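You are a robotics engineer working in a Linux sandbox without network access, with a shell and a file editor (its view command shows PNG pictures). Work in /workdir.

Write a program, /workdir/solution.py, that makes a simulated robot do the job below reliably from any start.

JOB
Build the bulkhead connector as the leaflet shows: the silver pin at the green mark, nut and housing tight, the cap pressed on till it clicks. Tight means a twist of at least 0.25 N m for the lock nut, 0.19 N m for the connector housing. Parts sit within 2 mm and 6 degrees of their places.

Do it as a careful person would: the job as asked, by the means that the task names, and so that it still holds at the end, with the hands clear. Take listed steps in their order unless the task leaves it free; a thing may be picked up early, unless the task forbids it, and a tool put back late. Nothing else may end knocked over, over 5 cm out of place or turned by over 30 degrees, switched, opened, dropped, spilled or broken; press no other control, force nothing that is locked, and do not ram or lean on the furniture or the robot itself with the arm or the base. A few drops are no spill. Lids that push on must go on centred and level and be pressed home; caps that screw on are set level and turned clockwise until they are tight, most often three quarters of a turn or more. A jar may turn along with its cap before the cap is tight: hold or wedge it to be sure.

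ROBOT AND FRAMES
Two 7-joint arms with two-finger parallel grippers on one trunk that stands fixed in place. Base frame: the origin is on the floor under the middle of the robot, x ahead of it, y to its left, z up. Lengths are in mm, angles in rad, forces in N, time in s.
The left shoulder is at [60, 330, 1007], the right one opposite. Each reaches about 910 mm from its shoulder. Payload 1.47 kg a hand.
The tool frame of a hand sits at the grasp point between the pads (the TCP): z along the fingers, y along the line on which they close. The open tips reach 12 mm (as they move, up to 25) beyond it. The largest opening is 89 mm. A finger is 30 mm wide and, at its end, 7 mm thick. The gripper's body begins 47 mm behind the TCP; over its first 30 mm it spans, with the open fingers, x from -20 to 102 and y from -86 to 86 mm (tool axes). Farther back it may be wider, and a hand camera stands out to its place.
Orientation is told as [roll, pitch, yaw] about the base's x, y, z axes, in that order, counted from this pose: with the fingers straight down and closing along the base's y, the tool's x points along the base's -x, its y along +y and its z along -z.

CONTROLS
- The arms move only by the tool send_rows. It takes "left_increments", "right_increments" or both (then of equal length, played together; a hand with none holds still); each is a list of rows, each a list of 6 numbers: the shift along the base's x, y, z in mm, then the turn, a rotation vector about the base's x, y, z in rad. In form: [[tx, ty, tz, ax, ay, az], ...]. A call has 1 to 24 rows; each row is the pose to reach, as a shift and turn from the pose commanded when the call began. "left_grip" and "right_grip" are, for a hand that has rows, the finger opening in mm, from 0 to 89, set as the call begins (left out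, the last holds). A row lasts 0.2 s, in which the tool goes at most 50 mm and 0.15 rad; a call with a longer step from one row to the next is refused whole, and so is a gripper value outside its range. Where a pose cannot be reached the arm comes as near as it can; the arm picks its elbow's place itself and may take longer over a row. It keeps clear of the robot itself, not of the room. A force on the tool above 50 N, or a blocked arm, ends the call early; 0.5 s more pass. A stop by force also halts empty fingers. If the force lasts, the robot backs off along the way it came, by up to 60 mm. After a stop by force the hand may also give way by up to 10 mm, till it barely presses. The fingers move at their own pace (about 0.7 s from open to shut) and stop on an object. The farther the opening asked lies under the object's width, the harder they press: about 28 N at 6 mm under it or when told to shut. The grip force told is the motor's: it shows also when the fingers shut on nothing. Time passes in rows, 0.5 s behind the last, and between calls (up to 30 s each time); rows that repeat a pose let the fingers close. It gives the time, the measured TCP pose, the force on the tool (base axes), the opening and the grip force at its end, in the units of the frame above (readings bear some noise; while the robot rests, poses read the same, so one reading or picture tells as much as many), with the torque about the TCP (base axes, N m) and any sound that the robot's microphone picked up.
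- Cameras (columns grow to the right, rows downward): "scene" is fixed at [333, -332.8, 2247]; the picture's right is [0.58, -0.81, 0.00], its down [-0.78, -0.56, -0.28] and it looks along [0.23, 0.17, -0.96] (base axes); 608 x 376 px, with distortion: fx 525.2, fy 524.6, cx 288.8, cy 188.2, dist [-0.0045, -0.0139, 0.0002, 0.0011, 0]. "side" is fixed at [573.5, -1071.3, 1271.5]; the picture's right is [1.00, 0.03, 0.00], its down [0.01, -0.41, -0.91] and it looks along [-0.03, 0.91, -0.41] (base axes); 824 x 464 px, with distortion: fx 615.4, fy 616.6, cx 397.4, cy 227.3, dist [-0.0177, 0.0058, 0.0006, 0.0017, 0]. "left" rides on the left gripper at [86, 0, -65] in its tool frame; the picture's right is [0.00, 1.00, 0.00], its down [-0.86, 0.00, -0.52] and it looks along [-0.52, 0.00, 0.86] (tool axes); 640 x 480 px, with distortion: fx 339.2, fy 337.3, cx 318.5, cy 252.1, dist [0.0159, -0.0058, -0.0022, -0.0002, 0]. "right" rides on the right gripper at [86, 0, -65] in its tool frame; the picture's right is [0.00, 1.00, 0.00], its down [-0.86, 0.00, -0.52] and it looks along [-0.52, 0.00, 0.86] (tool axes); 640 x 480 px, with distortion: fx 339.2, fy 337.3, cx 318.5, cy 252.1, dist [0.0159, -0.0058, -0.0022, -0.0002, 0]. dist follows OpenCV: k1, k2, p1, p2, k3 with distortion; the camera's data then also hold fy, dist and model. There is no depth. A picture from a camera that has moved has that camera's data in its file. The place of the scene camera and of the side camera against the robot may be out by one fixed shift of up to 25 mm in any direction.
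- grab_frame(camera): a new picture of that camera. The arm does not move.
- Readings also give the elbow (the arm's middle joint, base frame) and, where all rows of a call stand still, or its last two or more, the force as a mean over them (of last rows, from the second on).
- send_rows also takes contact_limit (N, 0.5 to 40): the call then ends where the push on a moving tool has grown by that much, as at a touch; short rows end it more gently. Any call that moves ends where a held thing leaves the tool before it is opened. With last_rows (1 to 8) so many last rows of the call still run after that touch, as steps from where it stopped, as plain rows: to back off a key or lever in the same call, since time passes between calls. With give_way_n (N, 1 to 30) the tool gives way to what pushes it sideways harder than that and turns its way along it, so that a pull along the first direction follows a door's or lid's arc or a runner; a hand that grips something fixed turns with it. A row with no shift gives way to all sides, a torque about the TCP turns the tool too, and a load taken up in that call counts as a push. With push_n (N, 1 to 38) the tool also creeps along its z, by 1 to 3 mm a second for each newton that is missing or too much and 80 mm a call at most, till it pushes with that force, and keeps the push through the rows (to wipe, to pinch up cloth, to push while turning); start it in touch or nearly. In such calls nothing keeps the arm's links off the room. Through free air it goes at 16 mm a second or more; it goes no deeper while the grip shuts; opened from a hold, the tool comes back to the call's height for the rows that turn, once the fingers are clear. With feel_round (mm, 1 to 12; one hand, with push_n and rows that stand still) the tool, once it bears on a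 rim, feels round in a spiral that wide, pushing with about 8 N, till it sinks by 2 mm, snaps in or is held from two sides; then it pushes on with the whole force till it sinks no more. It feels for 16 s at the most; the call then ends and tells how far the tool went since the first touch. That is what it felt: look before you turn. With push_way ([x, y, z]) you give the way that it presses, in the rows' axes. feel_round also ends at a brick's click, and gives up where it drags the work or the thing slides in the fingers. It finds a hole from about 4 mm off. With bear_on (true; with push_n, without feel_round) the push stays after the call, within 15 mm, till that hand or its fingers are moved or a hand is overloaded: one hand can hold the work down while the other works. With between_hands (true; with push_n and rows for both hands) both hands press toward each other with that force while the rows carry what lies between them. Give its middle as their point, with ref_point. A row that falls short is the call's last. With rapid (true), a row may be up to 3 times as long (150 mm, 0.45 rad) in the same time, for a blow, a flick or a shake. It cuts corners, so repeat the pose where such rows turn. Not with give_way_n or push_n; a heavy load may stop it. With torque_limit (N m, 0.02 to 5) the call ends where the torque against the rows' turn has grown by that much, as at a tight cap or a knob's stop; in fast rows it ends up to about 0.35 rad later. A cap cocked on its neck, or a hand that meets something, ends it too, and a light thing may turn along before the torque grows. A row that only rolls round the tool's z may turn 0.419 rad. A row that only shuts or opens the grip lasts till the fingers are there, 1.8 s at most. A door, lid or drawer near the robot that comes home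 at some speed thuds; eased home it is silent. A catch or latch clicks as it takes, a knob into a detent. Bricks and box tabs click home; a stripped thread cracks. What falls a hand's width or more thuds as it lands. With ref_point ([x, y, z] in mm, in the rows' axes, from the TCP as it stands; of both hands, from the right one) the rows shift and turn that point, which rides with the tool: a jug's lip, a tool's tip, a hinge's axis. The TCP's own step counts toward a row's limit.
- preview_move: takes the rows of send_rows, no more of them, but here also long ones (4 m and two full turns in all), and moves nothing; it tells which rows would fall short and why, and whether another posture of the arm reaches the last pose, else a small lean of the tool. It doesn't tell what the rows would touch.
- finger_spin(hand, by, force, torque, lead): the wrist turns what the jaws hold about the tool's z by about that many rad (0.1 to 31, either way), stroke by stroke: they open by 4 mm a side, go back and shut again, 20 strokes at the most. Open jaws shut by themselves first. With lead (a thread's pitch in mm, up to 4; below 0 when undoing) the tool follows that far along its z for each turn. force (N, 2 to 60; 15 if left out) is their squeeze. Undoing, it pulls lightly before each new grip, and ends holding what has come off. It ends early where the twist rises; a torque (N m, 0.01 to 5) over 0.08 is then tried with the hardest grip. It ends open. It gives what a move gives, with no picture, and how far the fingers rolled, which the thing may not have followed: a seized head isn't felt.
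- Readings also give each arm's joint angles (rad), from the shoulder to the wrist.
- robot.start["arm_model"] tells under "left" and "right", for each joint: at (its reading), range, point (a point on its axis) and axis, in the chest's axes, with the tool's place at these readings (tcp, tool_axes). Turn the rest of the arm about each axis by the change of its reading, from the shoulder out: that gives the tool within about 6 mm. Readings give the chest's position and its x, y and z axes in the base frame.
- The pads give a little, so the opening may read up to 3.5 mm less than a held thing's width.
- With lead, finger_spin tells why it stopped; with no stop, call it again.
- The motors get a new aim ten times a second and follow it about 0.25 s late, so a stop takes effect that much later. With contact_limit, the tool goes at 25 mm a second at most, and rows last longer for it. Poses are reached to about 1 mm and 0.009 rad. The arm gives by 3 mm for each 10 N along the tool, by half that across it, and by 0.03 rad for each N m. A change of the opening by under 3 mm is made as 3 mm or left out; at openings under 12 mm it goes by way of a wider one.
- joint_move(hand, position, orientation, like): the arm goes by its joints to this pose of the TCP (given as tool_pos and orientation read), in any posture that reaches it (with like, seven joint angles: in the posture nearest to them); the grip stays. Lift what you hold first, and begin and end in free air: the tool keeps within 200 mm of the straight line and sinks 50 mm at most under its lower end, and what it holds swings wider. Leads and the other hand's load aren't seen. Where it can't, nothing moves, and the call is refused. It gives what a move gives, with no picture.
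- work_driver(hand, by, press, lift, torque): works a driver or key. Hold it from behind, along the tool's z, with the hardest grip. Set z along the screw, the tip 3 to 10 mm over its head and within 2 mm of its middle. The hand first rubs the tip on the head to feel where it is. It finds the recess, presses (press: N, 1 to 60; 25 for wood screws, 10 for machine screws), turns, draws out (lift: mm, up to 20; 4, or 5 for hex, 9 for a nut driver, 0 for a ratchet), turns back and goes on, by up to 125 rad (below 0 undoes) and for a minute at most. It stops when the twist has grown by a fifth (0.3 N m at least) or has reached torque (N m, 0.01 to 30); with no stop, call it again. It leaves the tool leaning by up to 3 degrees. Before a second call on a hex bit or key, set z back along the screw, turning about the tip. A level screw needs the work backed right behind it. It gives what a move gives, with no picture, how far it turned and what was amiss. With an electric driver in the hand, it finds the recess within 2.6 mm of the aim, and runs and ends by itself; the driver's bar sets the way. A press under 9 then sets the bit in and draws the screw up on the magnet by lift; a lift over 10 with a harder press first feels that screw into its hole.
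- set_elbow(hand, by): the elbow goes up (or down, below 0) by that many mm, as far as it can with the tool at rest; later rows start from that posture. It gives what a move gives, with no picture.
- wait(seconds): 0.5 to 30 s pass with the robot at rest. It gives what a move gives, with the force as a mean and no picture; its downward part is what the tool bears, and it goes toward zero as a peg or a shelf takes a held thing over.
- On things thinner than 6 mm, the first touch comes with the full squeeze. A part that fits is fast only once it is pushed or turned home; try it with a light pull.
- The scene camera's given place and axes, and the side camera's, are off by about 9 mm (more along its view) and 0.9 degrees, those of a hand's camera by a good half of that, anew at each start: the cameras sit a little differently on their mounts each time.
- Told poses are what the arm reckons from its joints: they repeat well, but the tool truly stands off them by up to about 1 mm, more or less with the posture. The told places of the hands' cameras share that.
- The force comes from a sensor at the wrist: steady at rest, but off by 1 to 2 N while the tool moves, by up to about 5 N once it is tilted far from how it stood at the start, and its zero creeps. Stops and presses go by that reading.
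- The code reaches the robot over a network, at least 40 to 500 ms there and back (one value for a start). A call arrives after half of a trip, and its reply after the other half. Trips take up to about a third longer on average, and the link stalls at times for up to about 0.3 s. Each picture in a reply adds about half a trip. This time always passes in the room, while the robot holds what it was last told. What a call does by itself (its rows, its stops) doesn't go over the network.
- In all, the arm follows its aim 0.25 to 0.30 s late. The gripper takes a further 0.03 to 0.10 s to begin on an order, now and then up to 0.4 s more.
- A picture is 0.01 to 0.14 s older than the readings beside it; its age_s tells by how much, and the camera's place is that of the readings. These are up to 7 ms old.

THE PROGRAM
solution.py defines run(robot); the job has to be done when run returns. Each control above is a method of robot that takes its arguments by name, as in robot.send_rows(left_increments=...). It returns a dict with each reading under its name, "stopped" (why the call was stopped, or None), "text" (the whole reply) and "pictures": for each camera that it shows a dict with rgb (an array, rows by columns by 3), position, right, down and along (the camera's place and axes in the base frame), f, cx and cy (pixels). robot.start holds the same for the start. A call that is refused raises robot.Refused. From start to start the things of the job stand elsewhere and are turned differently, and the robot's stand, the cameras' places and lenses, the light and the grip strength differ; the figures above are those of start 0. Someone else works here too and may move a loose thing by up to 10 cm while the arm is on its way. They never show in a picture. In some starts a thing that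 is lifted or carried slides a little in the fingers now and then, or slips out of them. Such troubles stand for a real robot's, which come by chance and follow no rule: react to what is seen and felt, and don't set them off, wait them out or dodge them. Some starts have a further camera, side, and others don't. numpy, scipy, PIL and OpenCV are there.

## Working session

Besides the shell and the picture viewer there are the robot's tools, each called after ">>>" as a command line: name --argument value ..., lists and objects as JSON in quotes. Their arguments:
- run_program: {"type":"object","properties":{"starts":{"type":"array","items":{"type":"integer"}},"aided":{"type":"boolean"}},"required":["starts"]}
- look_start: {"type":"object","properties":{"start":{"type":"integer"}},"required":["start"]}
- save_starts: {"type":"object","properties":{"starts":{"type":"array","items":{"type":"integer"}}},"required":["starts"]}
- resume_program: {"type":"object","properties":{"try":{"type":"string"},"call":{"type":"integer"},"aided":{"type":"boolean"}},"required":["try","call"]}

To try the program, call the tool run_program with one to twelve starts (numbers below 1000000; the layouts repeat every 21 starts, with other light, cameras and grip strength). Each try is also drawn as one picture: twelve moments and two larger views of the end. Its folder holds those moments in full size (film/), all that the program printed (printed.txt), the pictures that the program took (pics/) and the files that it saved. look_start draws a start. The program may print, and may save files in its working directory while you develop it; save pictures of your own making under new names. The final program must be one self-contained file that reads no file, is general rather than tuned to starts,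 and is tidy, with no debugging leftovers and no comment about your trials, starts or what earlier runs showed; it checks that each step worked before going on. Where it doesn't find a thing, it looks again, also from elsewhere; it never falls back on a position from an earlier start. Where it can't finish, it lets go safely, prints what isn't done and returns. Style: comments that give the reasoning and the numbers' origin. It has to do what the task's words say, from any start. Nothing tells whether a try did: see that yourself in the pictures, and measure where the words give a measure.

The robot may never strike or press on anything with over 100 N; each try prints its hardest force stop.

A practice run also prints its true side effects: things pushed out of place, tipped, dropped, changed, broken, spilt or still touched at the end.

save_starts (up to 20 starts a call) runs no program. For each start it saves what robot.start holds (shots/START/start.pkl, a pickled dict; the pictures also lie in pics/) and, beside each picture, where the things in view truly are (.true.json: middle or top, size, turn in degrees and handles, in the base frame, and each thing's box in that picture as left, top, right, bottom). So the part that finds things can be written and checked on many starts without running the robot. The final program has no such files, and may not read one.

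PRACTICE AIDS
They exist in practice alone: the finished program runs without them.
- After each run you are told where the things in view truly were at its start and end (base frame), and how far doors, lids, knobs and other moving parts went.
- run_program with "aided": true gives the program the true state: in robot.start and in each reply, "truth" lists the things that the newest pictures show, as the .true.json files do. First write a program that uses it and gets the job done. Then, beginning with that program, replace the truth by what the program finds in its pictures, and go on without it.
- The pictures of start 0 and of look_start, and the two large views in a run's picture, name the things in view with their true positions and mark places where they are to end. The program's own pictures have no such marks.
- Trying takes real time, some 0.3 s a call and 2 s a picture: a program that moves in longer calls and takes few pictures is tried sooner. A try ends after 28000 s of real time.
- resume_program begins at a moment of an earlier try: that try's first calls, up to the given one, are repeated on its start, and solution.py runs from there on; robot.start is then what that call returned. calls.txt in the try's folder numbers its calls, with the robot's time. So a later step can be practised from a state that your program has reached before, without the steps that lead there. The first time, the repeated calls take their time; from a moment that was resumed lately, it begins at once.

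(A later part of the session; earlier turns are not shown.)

```bash
cd /workdir && cat src/d_things* src/e_find* src/e_gone*
```

```text
# ---------------------------------------------------------------------------------------------
# The things of the job. Sizes and colours were measured in close pictures, heights by touch.
# A thing's frame has its origin in the middle of its underside.
# ---------------------------------------------------------------------------------------------

BENCH = 740.0
BENCH_X, BENCH_Y = (480, 1020), (-660, 620)  # the part of the bench that is searched
PITCH_CIRCLE = 12.4  # radius on which the six pins stand
KEY = -90.0  # heading of the green mark in the fixture's frame when the two key flats meet
THREAD = 2.0  # pitch of the barrel's thread

# The fixture's frame has x pointing away from the barrel's key flat, which faces the robot.
PLATE = Shape((0, 0, 1), 80, [rectangle(44, 44, 23.6), rectangle(32.35, 32.35, 23.6, inward=True)])
FLANGE = Shape((0, 1, 0), 50, [circle(2.0, 24, True, corner[:2])
                               for corner in lattice([-25.8, 25.8], [-25.8, 25.8], [0])])
SLOTS = lattice([-20, 20], [-36, 0, 36], [4])  # where the pins' feet stand in the rack
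RACK_TOP = 29.0
RACK = Shape((1, 0, -0.3), 50,
             [rectangle(38, 54, RACK_TOP)] + [circle(3.7, RACK_TOP, True, slot[:2]) for slot in SLOTS])


def six_holes(radius, height):
    return [circle(radius, height, True, PITCH_CIRCLE * level(a)[:2]) for a in range(0, 360, 60)]


@dataclass(eq=False)
class Part:
    """A loose part. Heights are those of its underside above the bench."""
    name: str
    shape: Shape
    paint: tuple  # colour of its top face
    face: float  # a radius at which the top face shows that colour all round
    bite: float  # how far above its underside the fingers' lowest corner grips it
    mouth: float  # height at which it meets what it goes onto or into
    rest: float  # height at which it then comes to rest
    start: float = 0.0  # height at which it lies ready
    period: float = 0.0  # it fits again when turned by this much; 0 if the turn does not matter
    floor: float = 0.0  # the fingers must stay above this height while they set it in
    spread: float = 0.0  # opening at which the fingertips can press on it, clear of what stands out above it
    pinch: float = 0.0  # thickness of its wall or shaft, if it is held by that
    squeeze: float = 7.0  # how far under its width the fingers are told to shut; 6 gives full force
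    slide: float = 0.0  # how far it can slide down between the pads and still be held

    @property
    def radius(self):
        return max(tube[1] for tube in self.shape.tubes)

    @property
    def height(self):
        return max(tube[3] for tube in self.shape.tubes)

    @property
    def width(self):
        return self.pinch or 2 * self.radius

    def cloud(self):
        """Points all over its outside."""
        return np.vstack([circle(outer, z)[::3, :3] for _, outer, low, high in self.shape.tubes
                          for z in span(low, high, 15)])

    def skin(self):
        """Points close together on its outer wall."""
        return np.vstack([circle(outer, z)[:, :3] for _, outer, low, high in self.shape.tubes
                          for z in span(low + 0.5, high - 0.5, 2.5)])

    def middle(self, pose):
        return pose.apply(self.height / 2 * UP)

    def bottom(self, pose):
        return pose.apply(self.cloud)[:, 2].min()

    def top(self, pose):
        return pose.apply(self.cloud)[:, 2].max()

    def resting(self, spot, axes):
        """The pose with these axes in which it just touches the mat, its middle over a spot."""
        pose = Pose(spot - self.height / 2 * axes[:, 2], axes)
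        return pose.shifted((BENCH - self.bottom(pose)) * UP)

    def upended(self, pose):
        return pose @ Pose(self.height * UP, np.diag([1.0, -1.0, -1.0]))


def pin_shape(length):
    """The flat end of a pin and the cone on its collar mirror the ceiling light."""
    return Shape((0.5, 0.5, 0), 90, [circle(1.7, length)],
                 [(0, 2.75, 0, 47), (0, 4.3, 47, 49), (0, 2.75, 49, length - 1)])


GASKET = Part("gasket", Shape((-0.5, -0.5, 0), 60, [], [(25, 29.1, 0, 4)]),
              (29, 34, 40), 27, bite=0.3, mouth=45, rest=24, start=14, floor=45.5, spread=54.2, pinch=4)
NUT = Part("lock nut", Shape((1, 0, -0.3), 35, [circle(25.3, 9, True)], [(0, 28.6, 0, 9)]),
           (108, 121, 138), 27, bite=1.5, mouth=45, rest=36, spread=51.2)
LOWER = Part("lower insert", Shape((0, 1, 0), 80, six_holes(3.0, 30), [(0, 21.1, 0, 31)], flat=18.5),
             (218, 233, 236), 4, bite=18, mouth=45, rest=24, period=360, floor=46)
EARTH = Part("silver pin", pin_shape(86),
             (150, 160, 180), 0, bite=55, mouth=55, rest=7, floor=95, pinch=5.5, slide=22)
GOLD = [replace(EARTH, name="gold pin", shape=pin_shape(83), paint=(115, 92, 38)) for _ in range(5)]
SEAL = Part("seal disc", Shape((1, 0, -0.6), 100, six_holes(4.5, 9), [(0, 20.75, 0, 9)]),
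            (205, 112, 45), 4, bite=1.5, mouth=93, rest=55, period=60, spread=35.5, squeeze=5.5)
UPPER = Part("upper insert", Shape((-0.5, -0.5, 1), 60, six_holes(3.25, 14),
                                   [(0, 20.8, 0, 10), (0, 17.3, 10, 14)]),
             (47, 93, 212), 4, bite=1.5, mouth=93, rest=64, period=60, spread=35.5)
HOUSING = Part("housing", Shape((0.5, 0.5, -0.7), 40, [circle(23.85, 60), circle(21.7, 60, True)],
                                [(0, 27.9, 0, 36), (0, 23.7, 36, 60)]),
               (92, 105, 76), 22.7, bite=15, mouth=93, rest=44, spread=40, slide=22)
RING = Part("coding ring", Shape((1, -1, 0), 90, [circle(24.15, 10, True)], [(0, 27.6, 0, 10)]),
            (150, 49, 55), 25.8, bite=1.5, mouth=98, rest=74, spread=49.2)
CAP = Part("cap", Shape((0.5, 0.5, -1), 120, [], [(0, 27.55, 0, 15)]),
           (210, 210, 62), 15, bite=2.5, mouth=98, rest=89)
PINS = (EARTH, *GOLD)
LOOSE = (GASKET, NUT, LOWER, SEAL, UPPER, HOUSING, RING, CAP)
WHITE_PLATE = (195, 203, 215)
GREY_RACK = (165, 175, 182)
GREENNESS = (-0.5, 1, -0.5)


# ---------------------------------------------------------------------------------------------
# Finding things in a picture
# ---------------------------------------------------------------------------------------------

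def likeness(colours, paint):
    """From 0 to 1: how near colours come to a paint, in hue strictly and in brightness loosely."""
    paint, total = np.array(paint, float), colours.sum(axis=-1, keepdims=True) + 1.0
    hue = paint / paint.sum()
    allowed = 0.045 + 0.3 * np.linalg.norm(hue - 1 / 3)  # strong colours vary more
    off_hue = np.linalg.norm(colours / total - hue, axis=-1) / allowed
    off_light = np.log(total[..., 0] / paint.sum()) / (11 * allowed)
    return np.exp(-off_hue ** 2 - off_light ** 4)


def painted(view, points, paint):
    """The mean likeness to a paint of those points that the picture shows."""
    shown = points[view.shows(points)]
    return likeness(view.colours(shown), paint).mean() if len(shown) else 0.0


def likely_places(view, height, paint, on, off, count=4, cell=2.0):
    """Places where the picture, laid onto a level plane, has the paint at the points on and not at off."""
    xs, ys = span(*BENCH_X, cell), span(*BENCH_Y, cell)
    grid = np.stack(np.meshgrid(xs, ys, [height], indexing="ij"), -1)[:, :, 0]
    shown, colours = view.shows(grid), view.colours(grid)
    reach = int(np.abs(off[:, :2]).max() / cell) + 2
    kernel = np.zeros((2 * reach + 1,) * 2, np.float32)
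    for points, weight in ((on, 1.0), (off, -1.0)):
        np.add.at(kernel, tuple(np.round(points[:, :2] / cell).astype(int).T + reach), weight / len(points))
    score = cv2.filter2D((likeness(colours, paint) * shown).astype(np.float32), -1, kernel)
    # Things lie on the mat, unlike their pictures on the leaflet.
    mat = (likeness(colours, MAT) * shown).astype(np.float32)
    window = (2 * reach + 25,) * 2
    score *= cv2.blur(mat, window) > 0.2 * cv2.blur(shown.astype(np.float32), window)
    peaks = (score == ndimage.maximum_filter(score, 25)) & (score > 0.08)
    return grid[peaks][np.argsort(-score[peaks])[:count]]


def around(pose, reach, step, turns=(0,)):
    """The pose itself first, then level shifts and turns of it."""
    shifts = lattice(span(-reach, reach, step), span(-reach, reach, step), [0])
    return [pose] + [Pose(pose.at + shift, axes) for axes in [spin(turn) @ pose.axes for turn in turns]
                     for shift in shifts]


def find_block(view, shape, paint, on, off):
    """The fixture's plate or the rack: both are bolted down roughly square to the bench."""
    found = []
    for place in likely_places(view, BENCH + on[0, 2], paint, on, off):
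        pose = Pose(np.r_[place[:2], BENCH])
        pose = best_pose(view, shape, around(pose, 9, 3, range(-24, 25, 4)), width=3)
        pose, support = fit([view], shape, pose, (3, 3, 8, 0.5, 0.5, 3))
        if support > 0.6 and view.shows(pose.apply(on)).all():
            found.append((support, pose))
    return max(found, key=lambda item: item[0], default=(0, None))


def find_plate(view):
    return find_block(view, PLATE, WHITE_PLATE, rectangle(38, 38, 23.6)[:, :3],
                      np.vstack([rectangle(50, 50, 23.6), rectangle(27, 27, 23.6)])[:, :3])


def find_rack(view):
    return find_block(view, RACK, GREY_RACK, rectangle(33, 49, RACK_TOP)[:, :3], rectangle(46, 74, RACK_TOP)[:, :3])


def with_mark(view, pose):
    """The lower insert's pose turned by whole holes so that x points to its green mark, or None."""
    poses = [Pose(pose.at, pose.axes @ spin(turn)) for turn in range(0, 360, 60)]
    mark = lattice([16.5, 18], span(-5, 5, 1), [LOWER.height])
    green = np.array([view.colours(p.apply(mark)).mean(axis=0) @ GREENNESS for p in poses])
    second, most = np.sort(green - np.median(green))[-2:]
    return poses[np.argmax(green)] if most > max(15, 2 * second) else None


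def face_points(part, beyond=0.0):
    return circle(part.face + beyond, part.height)[:, :3]


def check_part(view, part, pose, reach):
    """The part's true pose if it lies within reach of this one, and how well it shows there."""
    turns = range(-30, 30, 6) if part.period else (0,)
    for step in (max(reach / 8, 1.5), 1.5):
        pose = best_pose(view, part.shape, around(pose, reach, step, turns), width=0.8 * step)
        reach = step
    if part is LOWER:
        pose = with_mark(view, pose)
        if pose is None:
            return 0.0, None
    pose, support = fit([view], part.shape, pose, (3, 3, 0.01, 0.01, 0.01, 5 if part.period else 0.01))
    face = pose.apply(face_points(part))
    if support < 0.4 or view.shows(face).mean() < 0.6 or painted(view, face, part.paint) < 0.2:
        return 0.0, None
    return support * view.shows(face).mean(), pose


def find_part(view, part, height, allowed=lambda place: True):
    """The best sighting of a part that lies at this height, anywhere in the picture."""
    beyond = part.radius + 6 - part.face
    on = face_points(part) if part.face > 10 else np.vstack([face_points(part), face_points(part, 14)])
    found = [check_part(view, part, Pose(np.r_[place[:2], height]), 8 + 0.3 * part.height)
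             for place in likely_places(view, height + part.height, part.paint, on, face_points(part, beyond))
             if allowed(place)]
    return max(found, key=lambda item: item[0], default=(0, None))


def hole_light(view, mouth):
    """How bright the hole at this place is; an empty one is nearly black."""
    return np.median(view.colours(mouth + circle(1.5, 0)[:, :3]))


def gold_shaft(view, foot):
    """From 0 to 1: how much of a gold pin shows that stands at this place."""
    return painted(view, foot + lattice([0], [0], span(30, 75, 2)), GOLD[0].paint)


def pin_in(view, mouth):
    """The name of the pin that stands in the insert's hole at this place, or None."""
    if painted(view, mouth + circle(1.5, 0)[:, :3], GOLD[0].paint) > 0.35:
        return GOLD[0].name
    return EARTH.name if hole_light(view, mouth) > 75 else None  # silver reads over 100, no pin under 50


# ---------------------------------------------------------------------------------------------
# Finding a part that has fallen, however it has come to lie
# ---------------------------------------------------------------------------------------------

def hue_of(colours):
    return colours / (np.sum(colours, axis=-1, keepdims=True) + 1.0)


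class Evidence:
    """What a view tells about a part: for each pixel 1 if it seems to show there, -1 if not, else 0.

    It shows where the colour suits it and, given an earlier view from the same place, has changed.
    Beyond the mat and around the doubtful points other things may have that colour or explain the change."""

    def __init__(self, view, part, doubtful, before=None):
        rgb = cv2.GaussianBlur(view.rgb, (0, 0), 0.6)
        off_part, off_mat = (np.linalg.norm(hue_of(rgb) - hue_of(np.array(paint)), axis=-1)
                             for paint in (part.paint, MAT))
        suits = np.clip((np.minimum(2 * off_mat, 0.16) - off_part) / 0.04, -1, 1)
        if part is GASKET:  # black has no hue to speak of
            suits = np.clip((70 - rgb.max(axis=-1)) / 12, -1, 1)
        if part is NUT:  # it mirrors the mat
            suits = np.maximum(suits, 0.1 * np.sign(0.05 - off_mat))
        shows = suits if before is None else np.minimum(suits, self._changed(view, rgb, before))
        doubt = np.ones(rgb.shape[:2], np.uint8)
        mat = cv2.findNonZero(cv2.erode((likeness(rgb, MAT) > 0.5).astype(np.uint8), np.ones((7, 7))))
        if mat is not None:
            cv2.fillConvexPoly(doubt, cv2.convexHull(mat), 0)
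        doubtful = doubtful[view.inside(view.project(doubtful))]
        for pixel, depth in zip(view.project(doubtful), view.camera.inverse().apply(doubtful)[:, 2]):
            cv2.circle(doubt, tuple(pixel.astype(int)), int(5 * view.lens[0, 0] / max(depth, 50)), 1, -1)
        self.view = view
        self.inside = (np.where(doubt, np.minimum(suits, 0), shows) * view.free).astype(np.float32)
        # Edges, as complex numbers at twice their angle so that their sign does not matter.
        down, right = np.gradient(np.log(rgb + 30), axis=(0, 1))
        grain = ((right + 1j * down) ** 2).sum(axis=-1)
        grain *= np.where(doubt, 1, cv2.dilate(shows, np.ones((7, 7))) > 0) * view.free / (np.abs(grain) + 0.1 ** 2)
        self.grain = np.dstack([grain.real, grain.imag]).astype(np.float32)

    @staticmethod
    def _changed(view, rgb, before):
        corners = view.camera.at * [1, 1, 0] + lattice([-150, 150], [-150, 150], [BENCH + 10])
        warp = cv2.getPerspectiveTransform(*(v.project(corners).astype(np.float32) for v in (before, view)))
        old = cv2.warpPerspective(cv2.GaussianBlur(before.rgb, (0, 0), 0.6), warp, tuple(view.size))
        near = np.ones((3, 3))  # the two pictures agree to a pixel
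        ratio = np.maximum((rgb + 20) / (cv2.dilate(old, near) + 20), (cv2.erode(old, near) + 20) / (rgb + 20))
        return np.clip((ratio.max(axis=-1) - 1.15) / 0.07, -1, 1)

    def read(self, image, points, blur=0.5):
        image = cv2.GaussianBlur(image, (0, 0), blur)
        image[[0, -1]] = image[:, [0, -1]] = 0  # what lies outside the picture tells nothing
        return self.view.sample(image, self.view.project(points))

    def outlined(self, points, tangents, blur=0.7):
        """From -1 to 1: how far the picture's edges run along these tangents rather than across."""
        along = unit(self.view.project(points + tangents) - self.view.project(points)) @ [1, 1j]
        return -np.real((self.read(self.grain, points, blur) @ [1, -1j]) * along ** 2).mean(axis=-1)


def find_fallen(evidence, part, near=None):
    """In how many views a part shows at its likeliest pose, and that pose; anywhere, or near a place.

    A crowd of chance poses is improved by chance steps of shrinking size, keeping the best."""
    chance = np.random.default_rng(0)
    rims = [circle(radius, z) for *radii, low, high in part.shape.tubes for radius in radii if radius
            for z in (low, high)]
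    rims = chance.permutation(np.vstack([*rims, *(() if part.period else part.shape.marks)]))[:120]
    skin, edge = (points - part.height / 2 * UP for points in (chance.permutation(part.skin)[:120], rims[:, :3]))
    places = (lattice(span(*BENCH_X, 5), span(*BENCH_Y, 5), BENCH + span(3, 63, 10)) if near is None
              else near + lattice(*[span(-45, 45, 3)] * 3))
    places = places[np.argsort(-sum(each.read(np.maximum(each.inside, 0), places) for each in evidence))[:300]]
    turns = Rotation.from_quat(chance.normal(size=(4000, 4)))
    middles = chance.choice(places, 4000) - turns.apply(chance.choice(skin, 4000))
    for spread in np.geomspace(10, 0.4, 30):
        axes = turns.as_matrix().transpose(0, 2, 1)
        walls, edges = middles[:, None] + skin @ axes, middles[:, None] + edge @ axes
        scores = -0.05 * np.maximum(BENCH - walls[..., 2].min(axis=1), 0)
        if near is not None:
            scores -= 0.05 * np.maximum(np.linalg.norm(middles - near, axis=1) - 30, 0)
        for each in evidence:
            # While the steps are large, a miss must cost little, or thin parts would never be met.
            score = each.read(np.maximum(each.inside, -0.4 / spread), walls, 0.5 + spread / 4).mean(axis=1)
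            if part in PINS:  # seen end on, it would fit into any speck
                score *= np.linalg.norm(np.cross(turns.apply(UP), unit(middles - each.view.camera.at)), axis=1)
            else:
                score += (1 + spread / 3) * each.outlined(edges, rims[:, 6:] @ axes, 0.5 + spread / 2)
            scores += score
        parents = np.tile(np.argsort(-scores)[:40], 12)
        steps = spread * chance.normal(size=(len(parents), 6)) * chance.uniform(size=(len(parents), 1))
        steps[:40] = 0
        middles = middles[parents] + steps[:, :3]
        turns = Rotation.from_rotvec(steps[:, 3:] / np.hypot(part.radius, part.height / 2)) * turns[parents]
    pose = Pose(middles[0] - turns[0].apply(part.height / 2 * UP), turns[0].as_matrix())
    return sum(each.read(each.inside, pose.apply(part.skin)).mean()
               + (part not in PINS) * each.outlined(pose.apply(rims[:, :3]), rims[:, 6:] @ pose.axes.T)
               for each in evidence), pose


def right_way_up(evidence, part, pose):
    """Of a pose and its reverse, the one that has the green mark, the collar or the wide end in place."""
    def cue(pose):
        if part is LOWER:
            face = pose.apply(circle(17, part.height)[:, :3])
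            return max(np.sort(each.view.colours(face) @ GREENNESS)[-3] for each in evidence)
        _, radius, low, _ = max(part.shape.tubes, key=lambda tube: tube[1])
        rings = pose.apply([circle(radius, low + z)[:, :3] for z in span(-3, 5, 1)])
        return sum(each.read(each.inside, rings) for each in evidence).mean(axis=1).max() + 2 * pose.axes[2, 2]

    return max(pose, part.upended(pose), key=cue)
```

```bash
cd /workdir && cat src/f_arm* src/g_plan*
```

```text
# ---------------------------------------------------------------------------------------------
# One arm
# ---------------------------------------------------------------------------------------------

class Stuck(Exception):
    """The job cannot go on."""


class Missed(Exception):
    """This attempt at a part has failed and the hand is empty: look again and start over."""


# Lengths taken from the robot's arm model: shoulder to elbow, elbow to wrist, the wrist's
# sideways offset and from there to the TCP; the forearm's own axis is 12.75 degrees steeper.
UPPER_ARM, FOREARM, WRIST_OFFSET, HAND_LENGTH, FOREARM_BEND = 297.7, 351.2, 76.0, 246.0, 12.75
ROLL = 120.0  # the wrist rolls 150 degrees either way from pointing the camera outward
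EASY_POSTURE = [0, 0.35, 0, 1.6, 0, 1.0, 0]  # elbow up, wrist in the middle of its ranges
READ_AXES = np.diag([-1.0, 1.0, -1.0])  # the tool's axes at the orientation reading 0, 0, 0


class Arm:
    def __init__(self, robot, side):
        self.robot, self.side = robot, side
        self.sign = 1 if side == "left" else -1
        self.shoulder = np.array([60.0, 330.0 * self.sign, 1007.0])
        # So far out that the upper arm leans forward as it does at work; through the upright it may flip.
        self.parking = Pose(np.array([650.0, 470.0 * self.sign, 980.0]), hand_axes(0, 10))
        self.mount = CAMERA
        self.held = None  # (part, its pose in the tool frame)
        self.heard_snap = False
        self._note(robot.start)

    def _note(self, reply):
        self.reply = reply
        axes = Rotation.from_euler("xyz", reply[self.side + "_orientation"]).as_matrix() @ READ_AXES
        self.tool = Pose(np.array(reply[self.side + "_tool_pos"], float), axes)
        self.opening = reply[self.side + "_grip_width"]
        self.grip_force = reply[self.side + "_grip_force"]
        self.force = np.array(reply[self.side + "_ft_force"])
        self.twist = reply[self.side + "_moment"][2]  # positive while it resists a clockwise turn
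        self.joints = reply[self.side + "_joint angles"]
        self.heard_snap |= "snap" in reply["text"]

    @property
    def gripping(self):
        """Whether something is between the fingers; quite shut, they show a force all the same."""
        return self.grip_force > 2 and self.opening > 2

    @property
    def flipped(self):
        """Shoulder or wrist have gone over into their mirror posture, in which they soon meet a stop."""
        return abs(self.joints[2]) > 1.5 or self.joints[5] < 0.05

    def outward(self, place):
        return heading_of(place - self.shoulder)

    def spare(self, tool):
        """The reach that is left at a pose in mm, or less than 0 if the pose is not to be used."""
        along = tool.axes[:, 2]
        offset = tool.at - HAND_LENGTH * along - self.shoulder
        wrist = offset - WRIST_OFFSET * unit(offset - (offset @ along) * along)
        reach = np.linalg.norm(wrist)
        if not 250 < reach < UPPER_ARM + FOREARM or tool.at[1] * self.sign < -200:
            return -1.0
        # If the upper arm passes the upright, at 80 degrees in this triangle, the shoulder drifts round.
        rise = np.arcsin(wrist[2] / reach)
        if rise + np.arccos((UPPER_ARM ** 2 + reach ** 2 - FOREARM ** 2) / (2 * UPPER_ARM * reach)) > np.radians(80):
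            return -1.0
        # If the hand comes in line with the forearm, the wrist flips over and loses its reach.
        bend = np.arccos((FOREARM ** 2 + reach ** 2 - UPPER_ARM ** 2) / (2 * FOREARM * reach))
        slope = rise - bend - np.radians(FOREARM_BEND)
        forearm = np.cos(slope) * level(heading_of(wrist)) + np.sin(slope) * UP
        if forearm @ along > np.cos(np.radians(20)) or along[2] > forearm[2] and tool.axes[2, 0] > 0:
            return -1.0
        if abs(wrap(tool.yaw - self.outward(tool.at))) > ROLL + 1 or abs(tool.yaw) > 165:
            return -1.0
        return UPPER_ARM + FOREARM - reach

    def outlook(self, place, distance, turn=0.0, lean=31.0):
        """A pose in reach from which the camera aims at a place, as near the turn and lean as may be."""
        for share, change in itertools.product((1, 0.75, 0.5), sorted(range(-24, 25, 3), key=abs)):
            axes = hand_axes(self.outward(place) + share * turn, lean + change)
            tool = Pose(place - axes @ self.mount.apply(distance * UP), axes)
            if self.spare(tool) > 20:
                return tool
        return None

    def look(self):
        picture = self.robot.grab_frame(camera=self.side)["pictures"][self.side]
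        return View(picture, self)

    def follow(self, poses, opening=None, **options):
        """Go through these poses, one a row. True unless a limit stopped the arm."""
        if opening is not None:
            options[self.side + "_grip"] = float(np.clip(opening, 0, WIDE_OPEN))
        start = self.tool
        for first in range(0, len(poses), 22):
            batch = poses[first:first + 22]
            options[self.side + "_increments"] = [
                np.r_[pose.at - start.at, rotvec(pose.axes @ start.axes.T)].tolist() for pose in batch]
            self._note(self.robot.send_rows(**options))
            if self.reply["stopped"]:
                return False
            start = batch[-1]
        return True

    def glide(self, *goals, opening=None):
        """Straight moves through free air that ease in and out, so that no corner is cut."""
        poses, start = [], self.tool
        for goal in goals:
            turn = abs(goal.yaw - start.yaw) + np.degrees(np.linalg.norm(start.swing_to(goal)))
            # The middle row is 1.6 times the mean, and must stay under 50 mm and 0.15 rad.
            rows = int(max(start.distance_to(goal) / 28, turn / 4.8, 1.5 * np.cbrt(start.distance_to(goal)))) + 1
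            poses += [start.toward(goal, (1 - np.cos(np.pi * row / rows)) / 2) for row in range(1, rows + 1)]
            start = goal
        return self.follow(poses + [start], opening) and self.tool.distance_to(start) < 6

    def lower(self, goal, limit, step=1.5):
        """Creep straight down onto a pose. True if it got there, False if it touched something."""
        heights = span(0, max(self.tool.at[2] - goal.at[2], 0.1), step)[-2::-1]
        return self.follow([goal.shifted(height * UP) for height in heights], contact_limit=limit)

    def rise(self, height):
        return self.glide(self.tool.shifted(height * UP))

    def grip(self, opening):
        self.follow([self.tool], opening)

    def unwind(self):
        """From high up, go to the parking place by the joints, which takes them away from their stops."""
        orientation = Rotation.from_matrix(self.parking.axes @ READ_AXES).as_euler("xyz")
        for _ in range(2):
            try:
                return self._note(self.robot.joint_move(hand=self.side, position=self.parking.at.tolist(),
                                                        orientation=orientation.tolist(), like=EASY_POSTURE))
            except self.robot.Refused:  # folded up, the arm has more ways to choose from
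                self.glide(self.parking.shifted(-210 * level(self.outward(self.parking.at))))
        self.glide(self.parking)


# ---------------------------------------------------------------------------------------------
# Keeping clear of things, and choosing how to take them
# ---------------------------------------------------------------------------------------------

ON_ITS_SIDE, ON_ITS_HEAD = 50.0, 170.0  # from these tilts on, a part is taken to lie so


def lies_flat(pose):
    """The tilt of a propped part is not seen well enough to aim its far end at a hole."""
    return abs(pose.tilt - 90) < 7


def block(pose, half_x, half_y, radius, top):
    """Something in the way: an upright box with rounded corners on the bench, as one row of numbers."""
    return np.r_[pose.at[:2], level(pose.yaw)[:2], half_x, half_y, radius, top]


def block_of(part, pose):
    axis = pose.axes[:, 2]
    return block(Pose(part.middle(pose), spin(heading_of(axis))), part.height / 2 * np.hypot(*axis[:2]), 0,
                 part.radius, part.top(pose))


def gaps(points, blocks):
    """For each point and block: how far the point lies beside it, and how far above its top."""
    x, y, cos, sin, half_x, half_y, radius, top = blocks.T
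    dx, dy = points[:, :1] - x, points[:, 1:2] - y
    out_x, out_y = np.abs(dx * cos + dy * sin) - half_x, np.abs(dy * cos - dx * sin) - half_y
    return np.sqrt(np.maximum(out_x, 0) ** 2 + np.maximum(out_y, 0) ** 2) - radius, points[:, 2:] - top


def clearance(points, blocks):
    beside, above = np.maximum(gaps(points, blocks), 0)
    return np.sqrt(np.min(beside ** 2 + above ** 2, initial=np.inf))


def lift_needed(points, blocks, margin):
    """How far these points must rise to pass over everything by the margin."""
    beside, above = gaps(points, blocks)
    return margin - np.min(above[beside < margin], initial=points[:, 2].min() - BENCH)


def filling(blocks):
    """Points all through the blocks."""
    grid = lattice(span(*BENCH_X, 4), span(*BENCH_Y, 4), [BENCH])
    beside, above = gaps(grid, blocks)
    heights = np.max(-above, axis=1, where=beside < 1, initial=-1)
    return np.vstack([grid[heights >= z] + z * UP for z in span(0, heights.max(), 8)])


@dataclass
class Grasp:
    """A way to hold a part, how awkward it is, and the pose in which the part is to arrive."""
    arm: Arm
    part: Part
    source: Pose  # the part as the fingers shut on it
    hold: Pose  # the tool in the part's frame
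    gap: float  # between each open finger and the part
    cost: float
    target: Pose = None

    @property
    def opening(self):
        return round(self.part.width + 2 * self.gap)

    @property
    def lowest(self):
        """How far the hand stays above the part's underside once that stands upright."""
        return self.hold.apply(hand_points(round(self.part.width)))[:, 2].min()

    def crowding(self, pose, blocks):
        """What it costs to have the open hand near other things. The fingertips may land on low ones."""
        hand = (pose @ self.hold).apply(hand_points(self.opening))
        low = hand[:, 2].min() + 3
        near = blocks[(blocks[:, -1] > low) & (np.linalg.norm(blocks[:, :2] - pose.at[:2], axis=1) < 350)]
        room = clearance(hand[hand[:, 2] < BENCH + 110], near)
        return (max(9 - room, 0) / 3) ** 2 if room > 1.5 and low > BENCH else np.inf


def pinching(part, place, cover, heading, lean):
    """The tool's pose when the fingers, shut on a part, reach down to this place.

    Leaning fingers reach lowest with one corner. That goes just behind the place, so that
    the pads cover about two thirds as much of what lies above it as upright ones would."""
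    axes = hand_axes(heading, lean)
    behind = np.clip(0.35 * cover / np.tan(np.radians(lean)), -13, 13)
    corner = place - behind * level(heading)
    return Pose(corner - axes @ [-np.copysign(PAD, lean), 0, tip_reach(part.width)], axes)


def end_holds(arm, part, source):
    """Ways to take a part that stands, if only roughly, on one end."""
    upright = source.tilt < 1
    downhill = 5 if upright else heading_of(source.axes.T @ -UP)
    for lean, turn in itertools.product((6, 12, 19, 25, 31, 38, 45, 52, 57), range(-180, 180, 10 if upright else 15)):
        heading = downhill + turn
        askew = source.tilt * np.sin(np.radians(turn))  # a propped part is best taken by its level diameter
        if abs(askew) > 25 or part is LOWER and upright and abs(wrap(heading, 180)) < 33:
            continue  # a pad that lands on or beside the key flat would turn it in the fingers
        if part is GASKET and lean < 19:
            continue  # only the corner of a finger fits into its curve
        # The gasket would fold if squeezed across, so it is pinched by its wall.
        for wall in (0,) if part is not GASKET else (arm.sign,) if upright else (1, -1):
            place = part.bite * UP + wall * part.face * level(heading + 90)
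            hold = pinching(part, place, part.height - part.bite, heading, lean)
            yield Grasp(arm, part, source, hold, 0, ((lean - 19) / 11) ** 2 + (askew / 10) ** 2)


def side_holds(arm, part, source):
    """Ways to take a part that lies on its side: across its axis, with the fingers down to below it."""
    axis = source.axes[:, 2]
    across = unit(np.cross(UP, axis))
    side = source.inverse() @ Pose(source.at, np.column_stack([axis, across, np.cross(axis, across)]))
    # A pin is taken beside its collar, best by the head, which the collar lifts off the mat.
    waists = (74, 29, 16) if part in PINS else (0.45 * part.height,)
    leans = (38, 45, 52, 65, 78) if source.tilt > ON_ITS_HEAD else (-30, -19, 6, 19, 31, 38, 45, 52)
    for (rank, along), heading, lean, skew in itertools.product(
            enumerate(waists), (0, 180), leans, (0, 25, -25, 45, -45)):
        cost = rank + ((lean - 10) / 30) ** 2 + (skew / 20) ** 2
        if part in PINS:  # pads that come at it askew swing it into line
            swung = nudged(source, np.array([0, 0, 0, 0, 0, skew]), pivot=along * UP) if skew else source
            hold = side @ pinching(part, [along, 0, -part.width / 2], 0.75 * part.width, heading, lean)
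            yield Grasp(arm, part, swung, hold, 16 * np.tan(np.radians(abs(skew))), cost)
        else:  # a thick part leaves room to lean the hand round its axis instead
            depth, rolled = 9 - abs(skew) / 9, Pose(np.zeros(3), rot([np.radians(0.6 * skew), 0, 0]))
            hold = side @ rolled @ pinching(part, [along, 0, -depth], 1.5 * depth, heading, lean)
            yield Grasp(arm, part, source, hold, 0, cost)


def strain(arm, tool):
    """What it costs to work at a pose: little with reach to spare and the wrist near its middle."""
    spare = min(arm.spare(tool), arm.spare(tool.shifted(70 * UP)))
    if spare < 1:
        return np.inf
    aside = wrap(tool.yaw - arm.outward(tool.at))
    return (aside / 70) ** 2 + (max(45 - spare, 0) / 15) ** 2 + max(14 - spare, 0)


def clear_grasps(arms, part, source, blocks, failed=()):
    """All ways to take a part as it lies without touching anything else; failed tool poses are shunned."""
    grasps, holds = [], side_holds if source.tilt > ON_ITS_SIDE else end_holds
    ways = [way for arm in arms for way in holds(arm, part, source)]
    if source.tilt > ON_ITS_HEAD:  # it can be taken from any side
        ways = [replace(way, source=source @ Pose(np.zeros(3), spin(turn))) for way in ways
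                for turn in range(0, 360, 30)]
    for way in ways:
        tool = way.source @ way.hold
        way.cost += strain(way.arm, tool)
        if way.cost == np.inf or way.gap and clearance(way.source.apply(part.skin), blocks) <= 0:
            continue
        way.cost += 3 * sum(tool.distance_to(bad) < 8 and tool.angle_to(bad) < 15 for bad in failed)
        for gap in (4.5,) if part is GASKET else (7.0, 4.0):
            grasp = replace(way, gap=way.gap + gap, cost=way.cost + (7 - gap) / 3)
            grasp.cost += grasp.crowding(grasp.source, blocks)
            grasps += [grasp] * bool(grasp.cost < np.inf)
    return sorted(grasps, key=lambda grasp: grasp.cost)


def drags(arms, part, source, blocks):
    """Ways to draw a part that lies in a tight spot out lengthwise, the shut fingertips on its back."""
    for way, veer in itertools.product((30, -30, 55, -55), (0, 20, -20)):
        along = np.sign(way) * level(heading_of(source.axes[:, 2]) + veer)
        path = [source.shifted(step * along) for step in span(0, abs(way), 15)]
        nose = np.array([pose.apply(part.height * (way > 0) * UP) for pose in path])
        if clearance(nose, blocks) <= 0 or not 530 < nose[-1, 0] < 850:
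            continue
        # Failing a place where it can be gripped, one with more room brings it nearer to that.
        cost = abs(way) / 30 + abs(veer) / 10 + (0 if clear_grasps(arms, part, path[-1], blocks) else
                                                 60 - min(clearance(nose[-1:], blocks), 50))
        for arm, share, heading, lean in itertools.product(arms, (0.1, 0.5, 0.9), range(-160, 161, 20), (8, 19, 35)):
            axes = hand_axes(heading, lean)
            back = source.apply(share * part.height * UP) + part.width / 2 * UP
            hold = source.inverse() @ Pose(back - axes @ [5 - PAD, 0, tip_reach(0)], axes)
            drag = Grasp(arm, part, source, hold, -part.width / 2, cost, path[-1])
            for pose in path:
                drag.cost += strain(arm, pose @ hold) / len(path)
                drag.cost += drag.crowding(pose, blocks) / len(path) if drag.cost < np.inf else 0
            if drag.cost < np.inf:
                yield drag


def easiest(grasps, target, period, blocks):
    """The grasp that best brings its part to a target, which may be turned by whole periods; or None."""
    best, least = None, np.inf
    for grasp in itertools.takewhile(lambda grasp: grasp.cost < least, grasps):
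        heading = (target @ grasp.hold).yaw
        for aside in (0, 40, -40, 75, -75, 110, -110) if period < 360 else (0,):
            turn = grasp.arm.outward(target.at) + aside - heading
            if period:
                turn -= wrap(turn, period)
            elif grasp.part in PINS:  # along or across the pitch circle, so that no miss ends in the next hole
                turn += wrap(target.yaw - heading - turn, 90)
            turned = Pose(target.at, spin(turn) @ target.axes)
            cost = grasp.cost + strain(grasp.arm, turned @ grasp.hold)
            cost += grasp.crowding(turned, blocks) if cost < least else 0
            if cost < least:
                best, least = replace(grasp, target=turned, cost=cost), cost
    return best
```

```bash
cd /workdir && cat src/h_bench*
```

```text
# ---------------------------------------------------------------------------------------------
# The bench: what stands where, and moving about above it
# ---------------------------------------------------------------------------------------------

# Places to look down on. The first four cover the bench; the rest show what fingers or tall
# things hid from there.
LOOKOUTS = [(700, 350), (700, 100), (700, -150), (700, -400),
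            (620, -480), (800, -280), (600, -230), (820, -30), (580, 20), (800, 230), (600, 260), (680, 470)]
# Views of the plate for calibration: distance, turn, lean, and how far beside it the camera aims.
PLATE_VIEWS = [(230, 0, 25, 90), (215, 70, 22, 0), (225, 0, 4, 0), (215, -70, 22, 0), (230, 0, 25, -90)]
# Views of a fallen part from all sides: turn and lean.
ROUND_VIEWS = [(100, 0), (0, 0), (-100, 0), (0, 40)]


def on_bench(pose):
    """The pose without the tilt and the height that a fit may have given it."""
    return Pose(np.r_[pose.at[:2], BENCH], spin(pose.yaw))


class Bench:
    def __init__(self, robot):
        self.arms = [Arm(robot, side) for side in ("left", "right")]
        self.fixture = self.shell = self.rack = self.stand = None
        self.lying = {}  # part that is not yet mounted -> its pose
        self.fallen = set()  # those of them that do not stand as they should
        self.first_views, self.first_parts = [], None  # the bench as it was found
        self.built = 45.0  # height of the connector so far

    def nearer_arm(self, place):
        return min(self.arms, key=lambda arm: np.linalg.norm(place - arm.shoulder))

    def furniture(self):
        return np.array([block(self.fixture, 44, 64, 6, BENCH + 24),
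                         block(self.rack, 35, 63, 3, BENCH + 6), block(self.rack, 35, 51, 3, BENCH + RACK_TOP),
                         block(self.stand, 34, 48, 3, BENCH + 6), block(self.stand, 34, 14, 3, BENCH + 14)])

    def connector(self):
        return block(self.fixture, 0, 0, 29, BENCH + self.built)[None]

    def blocks(self, but=None, connector=True):
        """Everything in the way, but for one part and, if so wished, the connector."""
        if self.stand is None:  # nothing is known yet: stay above the tallest thing, a pin in the rack
            return block(Pose(np.zeros(3)), 2000, 2000, 0, BENCH + 90)[None]
        return np.vstack([self.furniture(), *[self.connector()] * connector,
                          *(block_of(part, pose) for part, pose in self.lying.items() if part is not but)])

    def skins(self):
        """Points all over the connector and the loose parts."""
        return np.vstack([filling(self.connector())] + [pose.apply(part.skin) for part, pose in self.lying.items()])

    def free_spots(self, part, near):
        """Places on the mat with room for a part, the handiest first."""
        blocks, inward = self.blocks(but=part), -level(self.nearer_arm(near).outward(near))
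        spots = list(lattice(span(580, 740, 20), span(-400, 400, 25), [BENCH]))
        spots.sort(key=lambda spot: np.linalg.norm(spot - near) + spot[0])
        # At the very end of its reach the hand leans so much that it can only bring a part a little nearer.
        nearer = [np.r_[near[:2], BENCH] + step * inward for step in (60, 45, 30) if near[0] > 820]
        room = max(part.radius, part.height / 2) + 22
        return [spot for spot in nearer + spots if clearance(spot[None], blocks) > room][:25]

    def free_slots(self):
        return [slot for slot in self.rack.apply(SLOTS)
                if all(np.linalg.norm(slot - pose.at) > 6 for pose in self.lying.values())]

    def safe_height(self, arm, tool, opening=0):
        """The lowest height of the TCP at which the hand and what it holds clear everything here."""
        cloud = tool.apply(hand_points(round(max(arm.opening, opening))))
        if arm.held:
            part, held = arm.held
            cloud = np.vstack([cloud, (tool @ held).apply(part.cloud) - part.slide * UP])
        return tool.at[2] + lift_needed(cloud, self.blocks(), 12)

    def travel(self, arm, goal, opening=None):
        """Straight up, across no higher than need be, and straight down to the goal."""
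        for other in self.arms:
            if other is not arm and other.tool.distance_to(other.parking) > 20:
                self.park(other)
        for again in range(3):
            way = 1 + arm.tool.distance_to(goal) + 2 * abs(goal.yaw - arm.tool.yaw)
            height = max(self.safe_height(arm, arm.tool.toward(goal, share), opening or 0)
                         for share in span(0, 1, 15 / way))
            risen = arm.tool.at[2] > height - 1 or arm.rise(height - arm.tool.at[2])
            stops = [goal.shifted((height - goal.at[2]) * UP)] if goal.at[2] < height - 1 else []
            arrived = risen and arm.glide(*stops, goal, opening=opening)
            self.check_hold(arm)
            if arrived and (again or not arm.flipped):
                return
            self.park(arm)  # and start afresh from there
            arm.unwind()
        raise Stuck(f"the {arm.side} arm does not get to {np.round(goal.at)}")

    def park(self, arm):
        height = max(self.safe_height(arm, arm.tool.toward(arm.parking, share)) for share in span(0, 1, 0.04))
        if height > arm.tool.at[2]:
            arm.rise(height - arm.tool.at[2])
        if not arm.glide(arm.parking) or arm.flipped:
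            arm.unwind()

    def check_hold(self, arm):
        if arm.held and not arm.gripping:
            part, arm.held = arm.held[0], None
            raise Missed(f"the {part.name} slipped out of the fingers")

    def look_at(self, place, distance, arm=None, turn=0.0, lean=31.0, opening=WIDE_OPEN):
        arm = arm or self.nearer_arm(place)
        tool = arm.outlook(place, distance, turn, lean)
        if tool is None:
            return None
        self.travel(arm, tool.shifted(max(self.safe_height(arm, tool, opening) - tool.at[2], 0) * UP), opening)
        return arm.look()

    def overviews(self, lookouts):
        """Pictures of the bench, each taken only when it is asked for."""
        for x, y in lookouts:
            place = np.array([x, y, BENCH])
            arm = self.nearer_arm(place)
            view = self.look_at(place, 400, arm, turn=-arm.outward(place))
            if view:
                yield view

    def survey(self):
        """Calibrate both cameras, then find the fixture, the rack with its pins and all loose parts."""
        for arm in self.arms:
            arm.unwind()
        views = list(self.overviews(LOOKOUTS[:4]))
        self.fixture = self.shell = self.best_sighting(find_plate, views, "fixture")
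        for arm in self.arms:
            self.calibrate(arm)
        self.rack = self.best_sighting(find_rack, views, "pin rack")
        for part in LOOSE:
            self.lying[part] = self.best_sighting(lambda view: self.find(view, part), views, part.name)
        self.read_rack()
        self.stand = Pose(self.lying[GASKET].at, self.fixture.axes)
        self.first_views, self.first_parts = views[:4], self.skins()

    def best_sighting(self, find, views, name):
        """The best-borne-out find in the pictures; with none, more are taken and added."""
        found = max(map(find, views), key=lambda item: item[0])[1]
        more = self.overviews(LOOKOUTS[len(views):])
        while found is None:
            views.append(next(more, None))
            if views[-1] is None:
                raise Stuck(f"the {name} is nowhere to be seen")
            found = find(views[-1])[1]
        return found

    def find(self, view, part):
        def off_fixture(place):
            return np.hypot(*(place - self.fixture.at)[:2]) > 45

        support, pose = find_part(view, part, BENCH + part.start, off_fixture)
        if part is GASKET and self.stand and not (pose and pose.distance_to(self.stand) < 20):
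            return find_part(view, part, BENCH, off_fixture)  # it has left its stand
        return support, pose

    def calibrate(self, arm):
        """Find how the camera really sits on the hand, from several views of the white plate."""
        traces = []
        for distance, turn, lean, aside in PLATE_VIEWS:
            place = self.fixture.at + 24 * UP + aside * level(arm.outward(self.fixture.at) + 90)
            view = self.look_at(place, distance, arm, turn, lean)
            if view:
                pose = best_pose(view, PLATE, around(self.fixture, 27, 3), width=3)
                pose, support = fit([view], PLATE, pose, (5, 5, 10, 1, 1, 2))
                traces += [Trace(view, PLATE, pose, 2)] * bool(support > 0.5)
        if len(traces) < 4:
            raise Stuck(f"the {arm.side} camera does not show the fixture clearly")

        def plate(values):
            return nudged(self.fixture, np.r_[values[6:9], 0, 0, values[9]])

        def misses(values):
            arm.mount = nudged(CAMERA, values[:6])
            return np.concatenate([trace.misses(nudged(plate(values), error))
                                   for trace, error in zip(traces, values[10:].reshape(-1, 6))])

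        # Unknown are the camera's mount, the plate's place and the arm's own small error at each view.
        slack = np.array([5, 5, 5, 0.5, 0.5, 0.5] + [15, 15, 0.3, 2] + [0.3, 0.3, 0.3, 0.1, 0.1, 0.1] * len(traces))
        self.fixture = on_bench(self.fixture)
        rough = least_squares(lambda scaled: np.r_[misses(scaled * slack), scaled], 0 * slack).x * slack
        values = adjust(misses, slack, rough)
        if np.median(np.abs(misses(values))) > 0.6:
            raise Stuck(f"the {arm.side} camera cannot be calibrated")
        self.fixture = self.shell = on_bench(plate(values))

    def anchor(self, view, arm):
        """Measure fixture and shell anew in this picture, so that the arm's own errors drop out."""
        clouds = [self.shell.apply(np.vstack([circle(28, z)[:, :3] for z in (24, self.built)]))]
        if arm.held:
            clouds.append((view.tool @ arm.held[1]).apply(arm.held[0].cloud))
        view = view.without(*clouds)
        seat = self.fixture.inverse() @ self.shell
        fixture, support = fit([view], PLATE, self.fixture, (2, 2, 0.3, 0.01, 0.01, 0.7), reaches=(5, 2, 1.5))
        if support > 0.5:
            self.fixture = on_bench(fixture)
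        # The shell has a millimetre of play in the fixture.
        shell, support = fit([view], FLANGE, self.fixture @ seat, (0.5, 0.5, 0.01, 0.01, 0.01, 0.7), reaches=(2, 1.5))
        self.shell = on_bench(shell) if support > 0.5 else self.fixture @ seat

    def read_rack(self):
        """Tell the silver pin from the gold ones."""
        for lean in (10, 22, 0):  # seen aslant, each pin shows its length
            view = self.look_at(self.rack.at + 50 * UP, 190, lean=lean)
            if view is None:
                continue
            rack = best_pose(view, RACK, around(on_bench(self.rack), 12, 2), 2)
            rack, support = fit([view], RACK, rack, (3, 3, 0.3, 0.01, 0.01, 2))
            gold = [gold_shaft(view, slot) for slot in rack.apply(SLOTS)]
            least, second = np.sort(gold)[:2]
            if support > 0.5 and least < 0.5 * second and second > 0.2:
                self.rack, self.lying[EARTH] = on_bench(rack), Pose(rack.apply(SLOTS[np.argmin(gold)]))
                others = sorted(rack.apply(np.delete(SLOTS, np.argmin(gold), 0)),
                                key=lambda place: np.linalg.norm(place - self.fixture.at))
                self.lying.update(zip(GOLD, map(Pose, others)))
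                return
        raise Stuck("the silver pin cannot be told from the gold ones")

    def resight(self, part, view):
        """Where a part is in a last picture from just above, or None if it has been moved."""
        last = self.lying[part]
        if part in PINS:  # it stands where its hole is
            rack, support = fit([view], RACK, self.rack, (2, 2, 0.3, 0.01, 0.01, 1))
            return Pose((rack @ self.rack.inverse() @ last).at, last.axes) if support > 0.4 else last
        pose = check_part(view, part, last, 8)[1]
        if pose is None or pose.distance_to(last) > 6:
            return None
        turn = wrap(pose.yaw - last.yaw, part.period or 360)
        return Pose(pose.at, spin(turn) @ last.axes) if abs(turn) < 10 else None

    def seek(self, part, last, trust=True):
        """Find a part that has been moved, put down or dropped. True if it is found.

        Mostly it stands upright near where it was last; without trust that is not assumed."""
        self.lying.pop(part, None)
        self.fallen.discard(part)
        glimpse = self.seek_upright(part, [np.clip(last[:2], (600, -520), (820, 480))])
        pose = glimpse if glimpse and trust and self.stands_free(part, glimpse) else self.seek_fallen(part)
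        if pose is None:
            glimpse = glimpse or self.seek_upright(part, LOOKOUTS)
            pose = glimpse and part not in PINS and self.look_round(part, glimpse) or glimpse
        if pose:
            self.lying[part] = pose
        return bool(pose)

    def stands_free(self, part, pose):
        """Whether a part can be at this pose; one that seems to be inside the furniture lies on it."""
        return part in PINS or clearance(pose.apply(part.height / 2 * UP + 0.8 * face_points(part) * [1, 1, 0]),
                                         self.furniture()) > 0

    def seek_upright(self, part, lookouts):
        if part not in PINS:
            return next(filter(None, (self.find(view, part)[1] for view in self.overviews(lookouts))), None)
        view = self.look_at(self.rack.at + RACK_TOP * UP, 200)
        self.rack = on_bench(fit([view], RACK, self.rack, (2, 2, 0.3, 0.01, 0.01, 1))[0])
        return next((Pose(slot) for slot in self.free_slots()
                     if gold_shaft(view, slot) > 0.3 or hole_light(view, np.r_[slot[:2], BENCH + RACK_TOP]) > 35), None)

    def seek_fallen(self, part):
        """Compare the bench with the first pictures of it, then go round what is new."""
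        doubtful, evidence = np.vstack([self.first_parts, self.skins()]), []
        for before in self.first_views:
            self.travel(before.arm, before.tool, WIDE_OPEN)
            evidence.append(Evidence(before.arm.look(), part, doubtful, before))
        shown, pose = find_fallen(evidence, part)
        return self.look_round(part, pose, evidence) if shown > 0.1 else None

    def look_round(self, part, pose, evidence=()):
        """The exact pose of a part that has been glimpsed at this one, from close pictures; or None."""
        doubtful = filling(self.blocks())
        self.lying[part] = pose  # so that the hand keeps clear of it
        views = [self.look_at(part.middle(pose), 190, turn=turn, lean=lean) for turn, lean in ROUND_VIEWS]
        views = list(filter(None, views))
        del self.lying[part]
        if not views:
            return None
        evidence = [*evidence, *(Evidence(view, part, doubtful) for view in views)]
        shown, pose = find_fallen(evidence, part, near=part.middle(pose))
        if shown < (0.6 if part in PINS else 1.9):  # a pin has no outline to add to its score
            return None
        pose = right_way_up(evidence, part, pose)
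        if part not in PINS and pose.tilt < 3 and abs(pose.at[2] - BENCH) < 2.5:
            upright = max((check_part(view, part, on_bench(pose), 4) for view in views), key=lambda item: item[0])[1]
            if upright:
                return upright
        self.fallen.add(part)
        return pose
```

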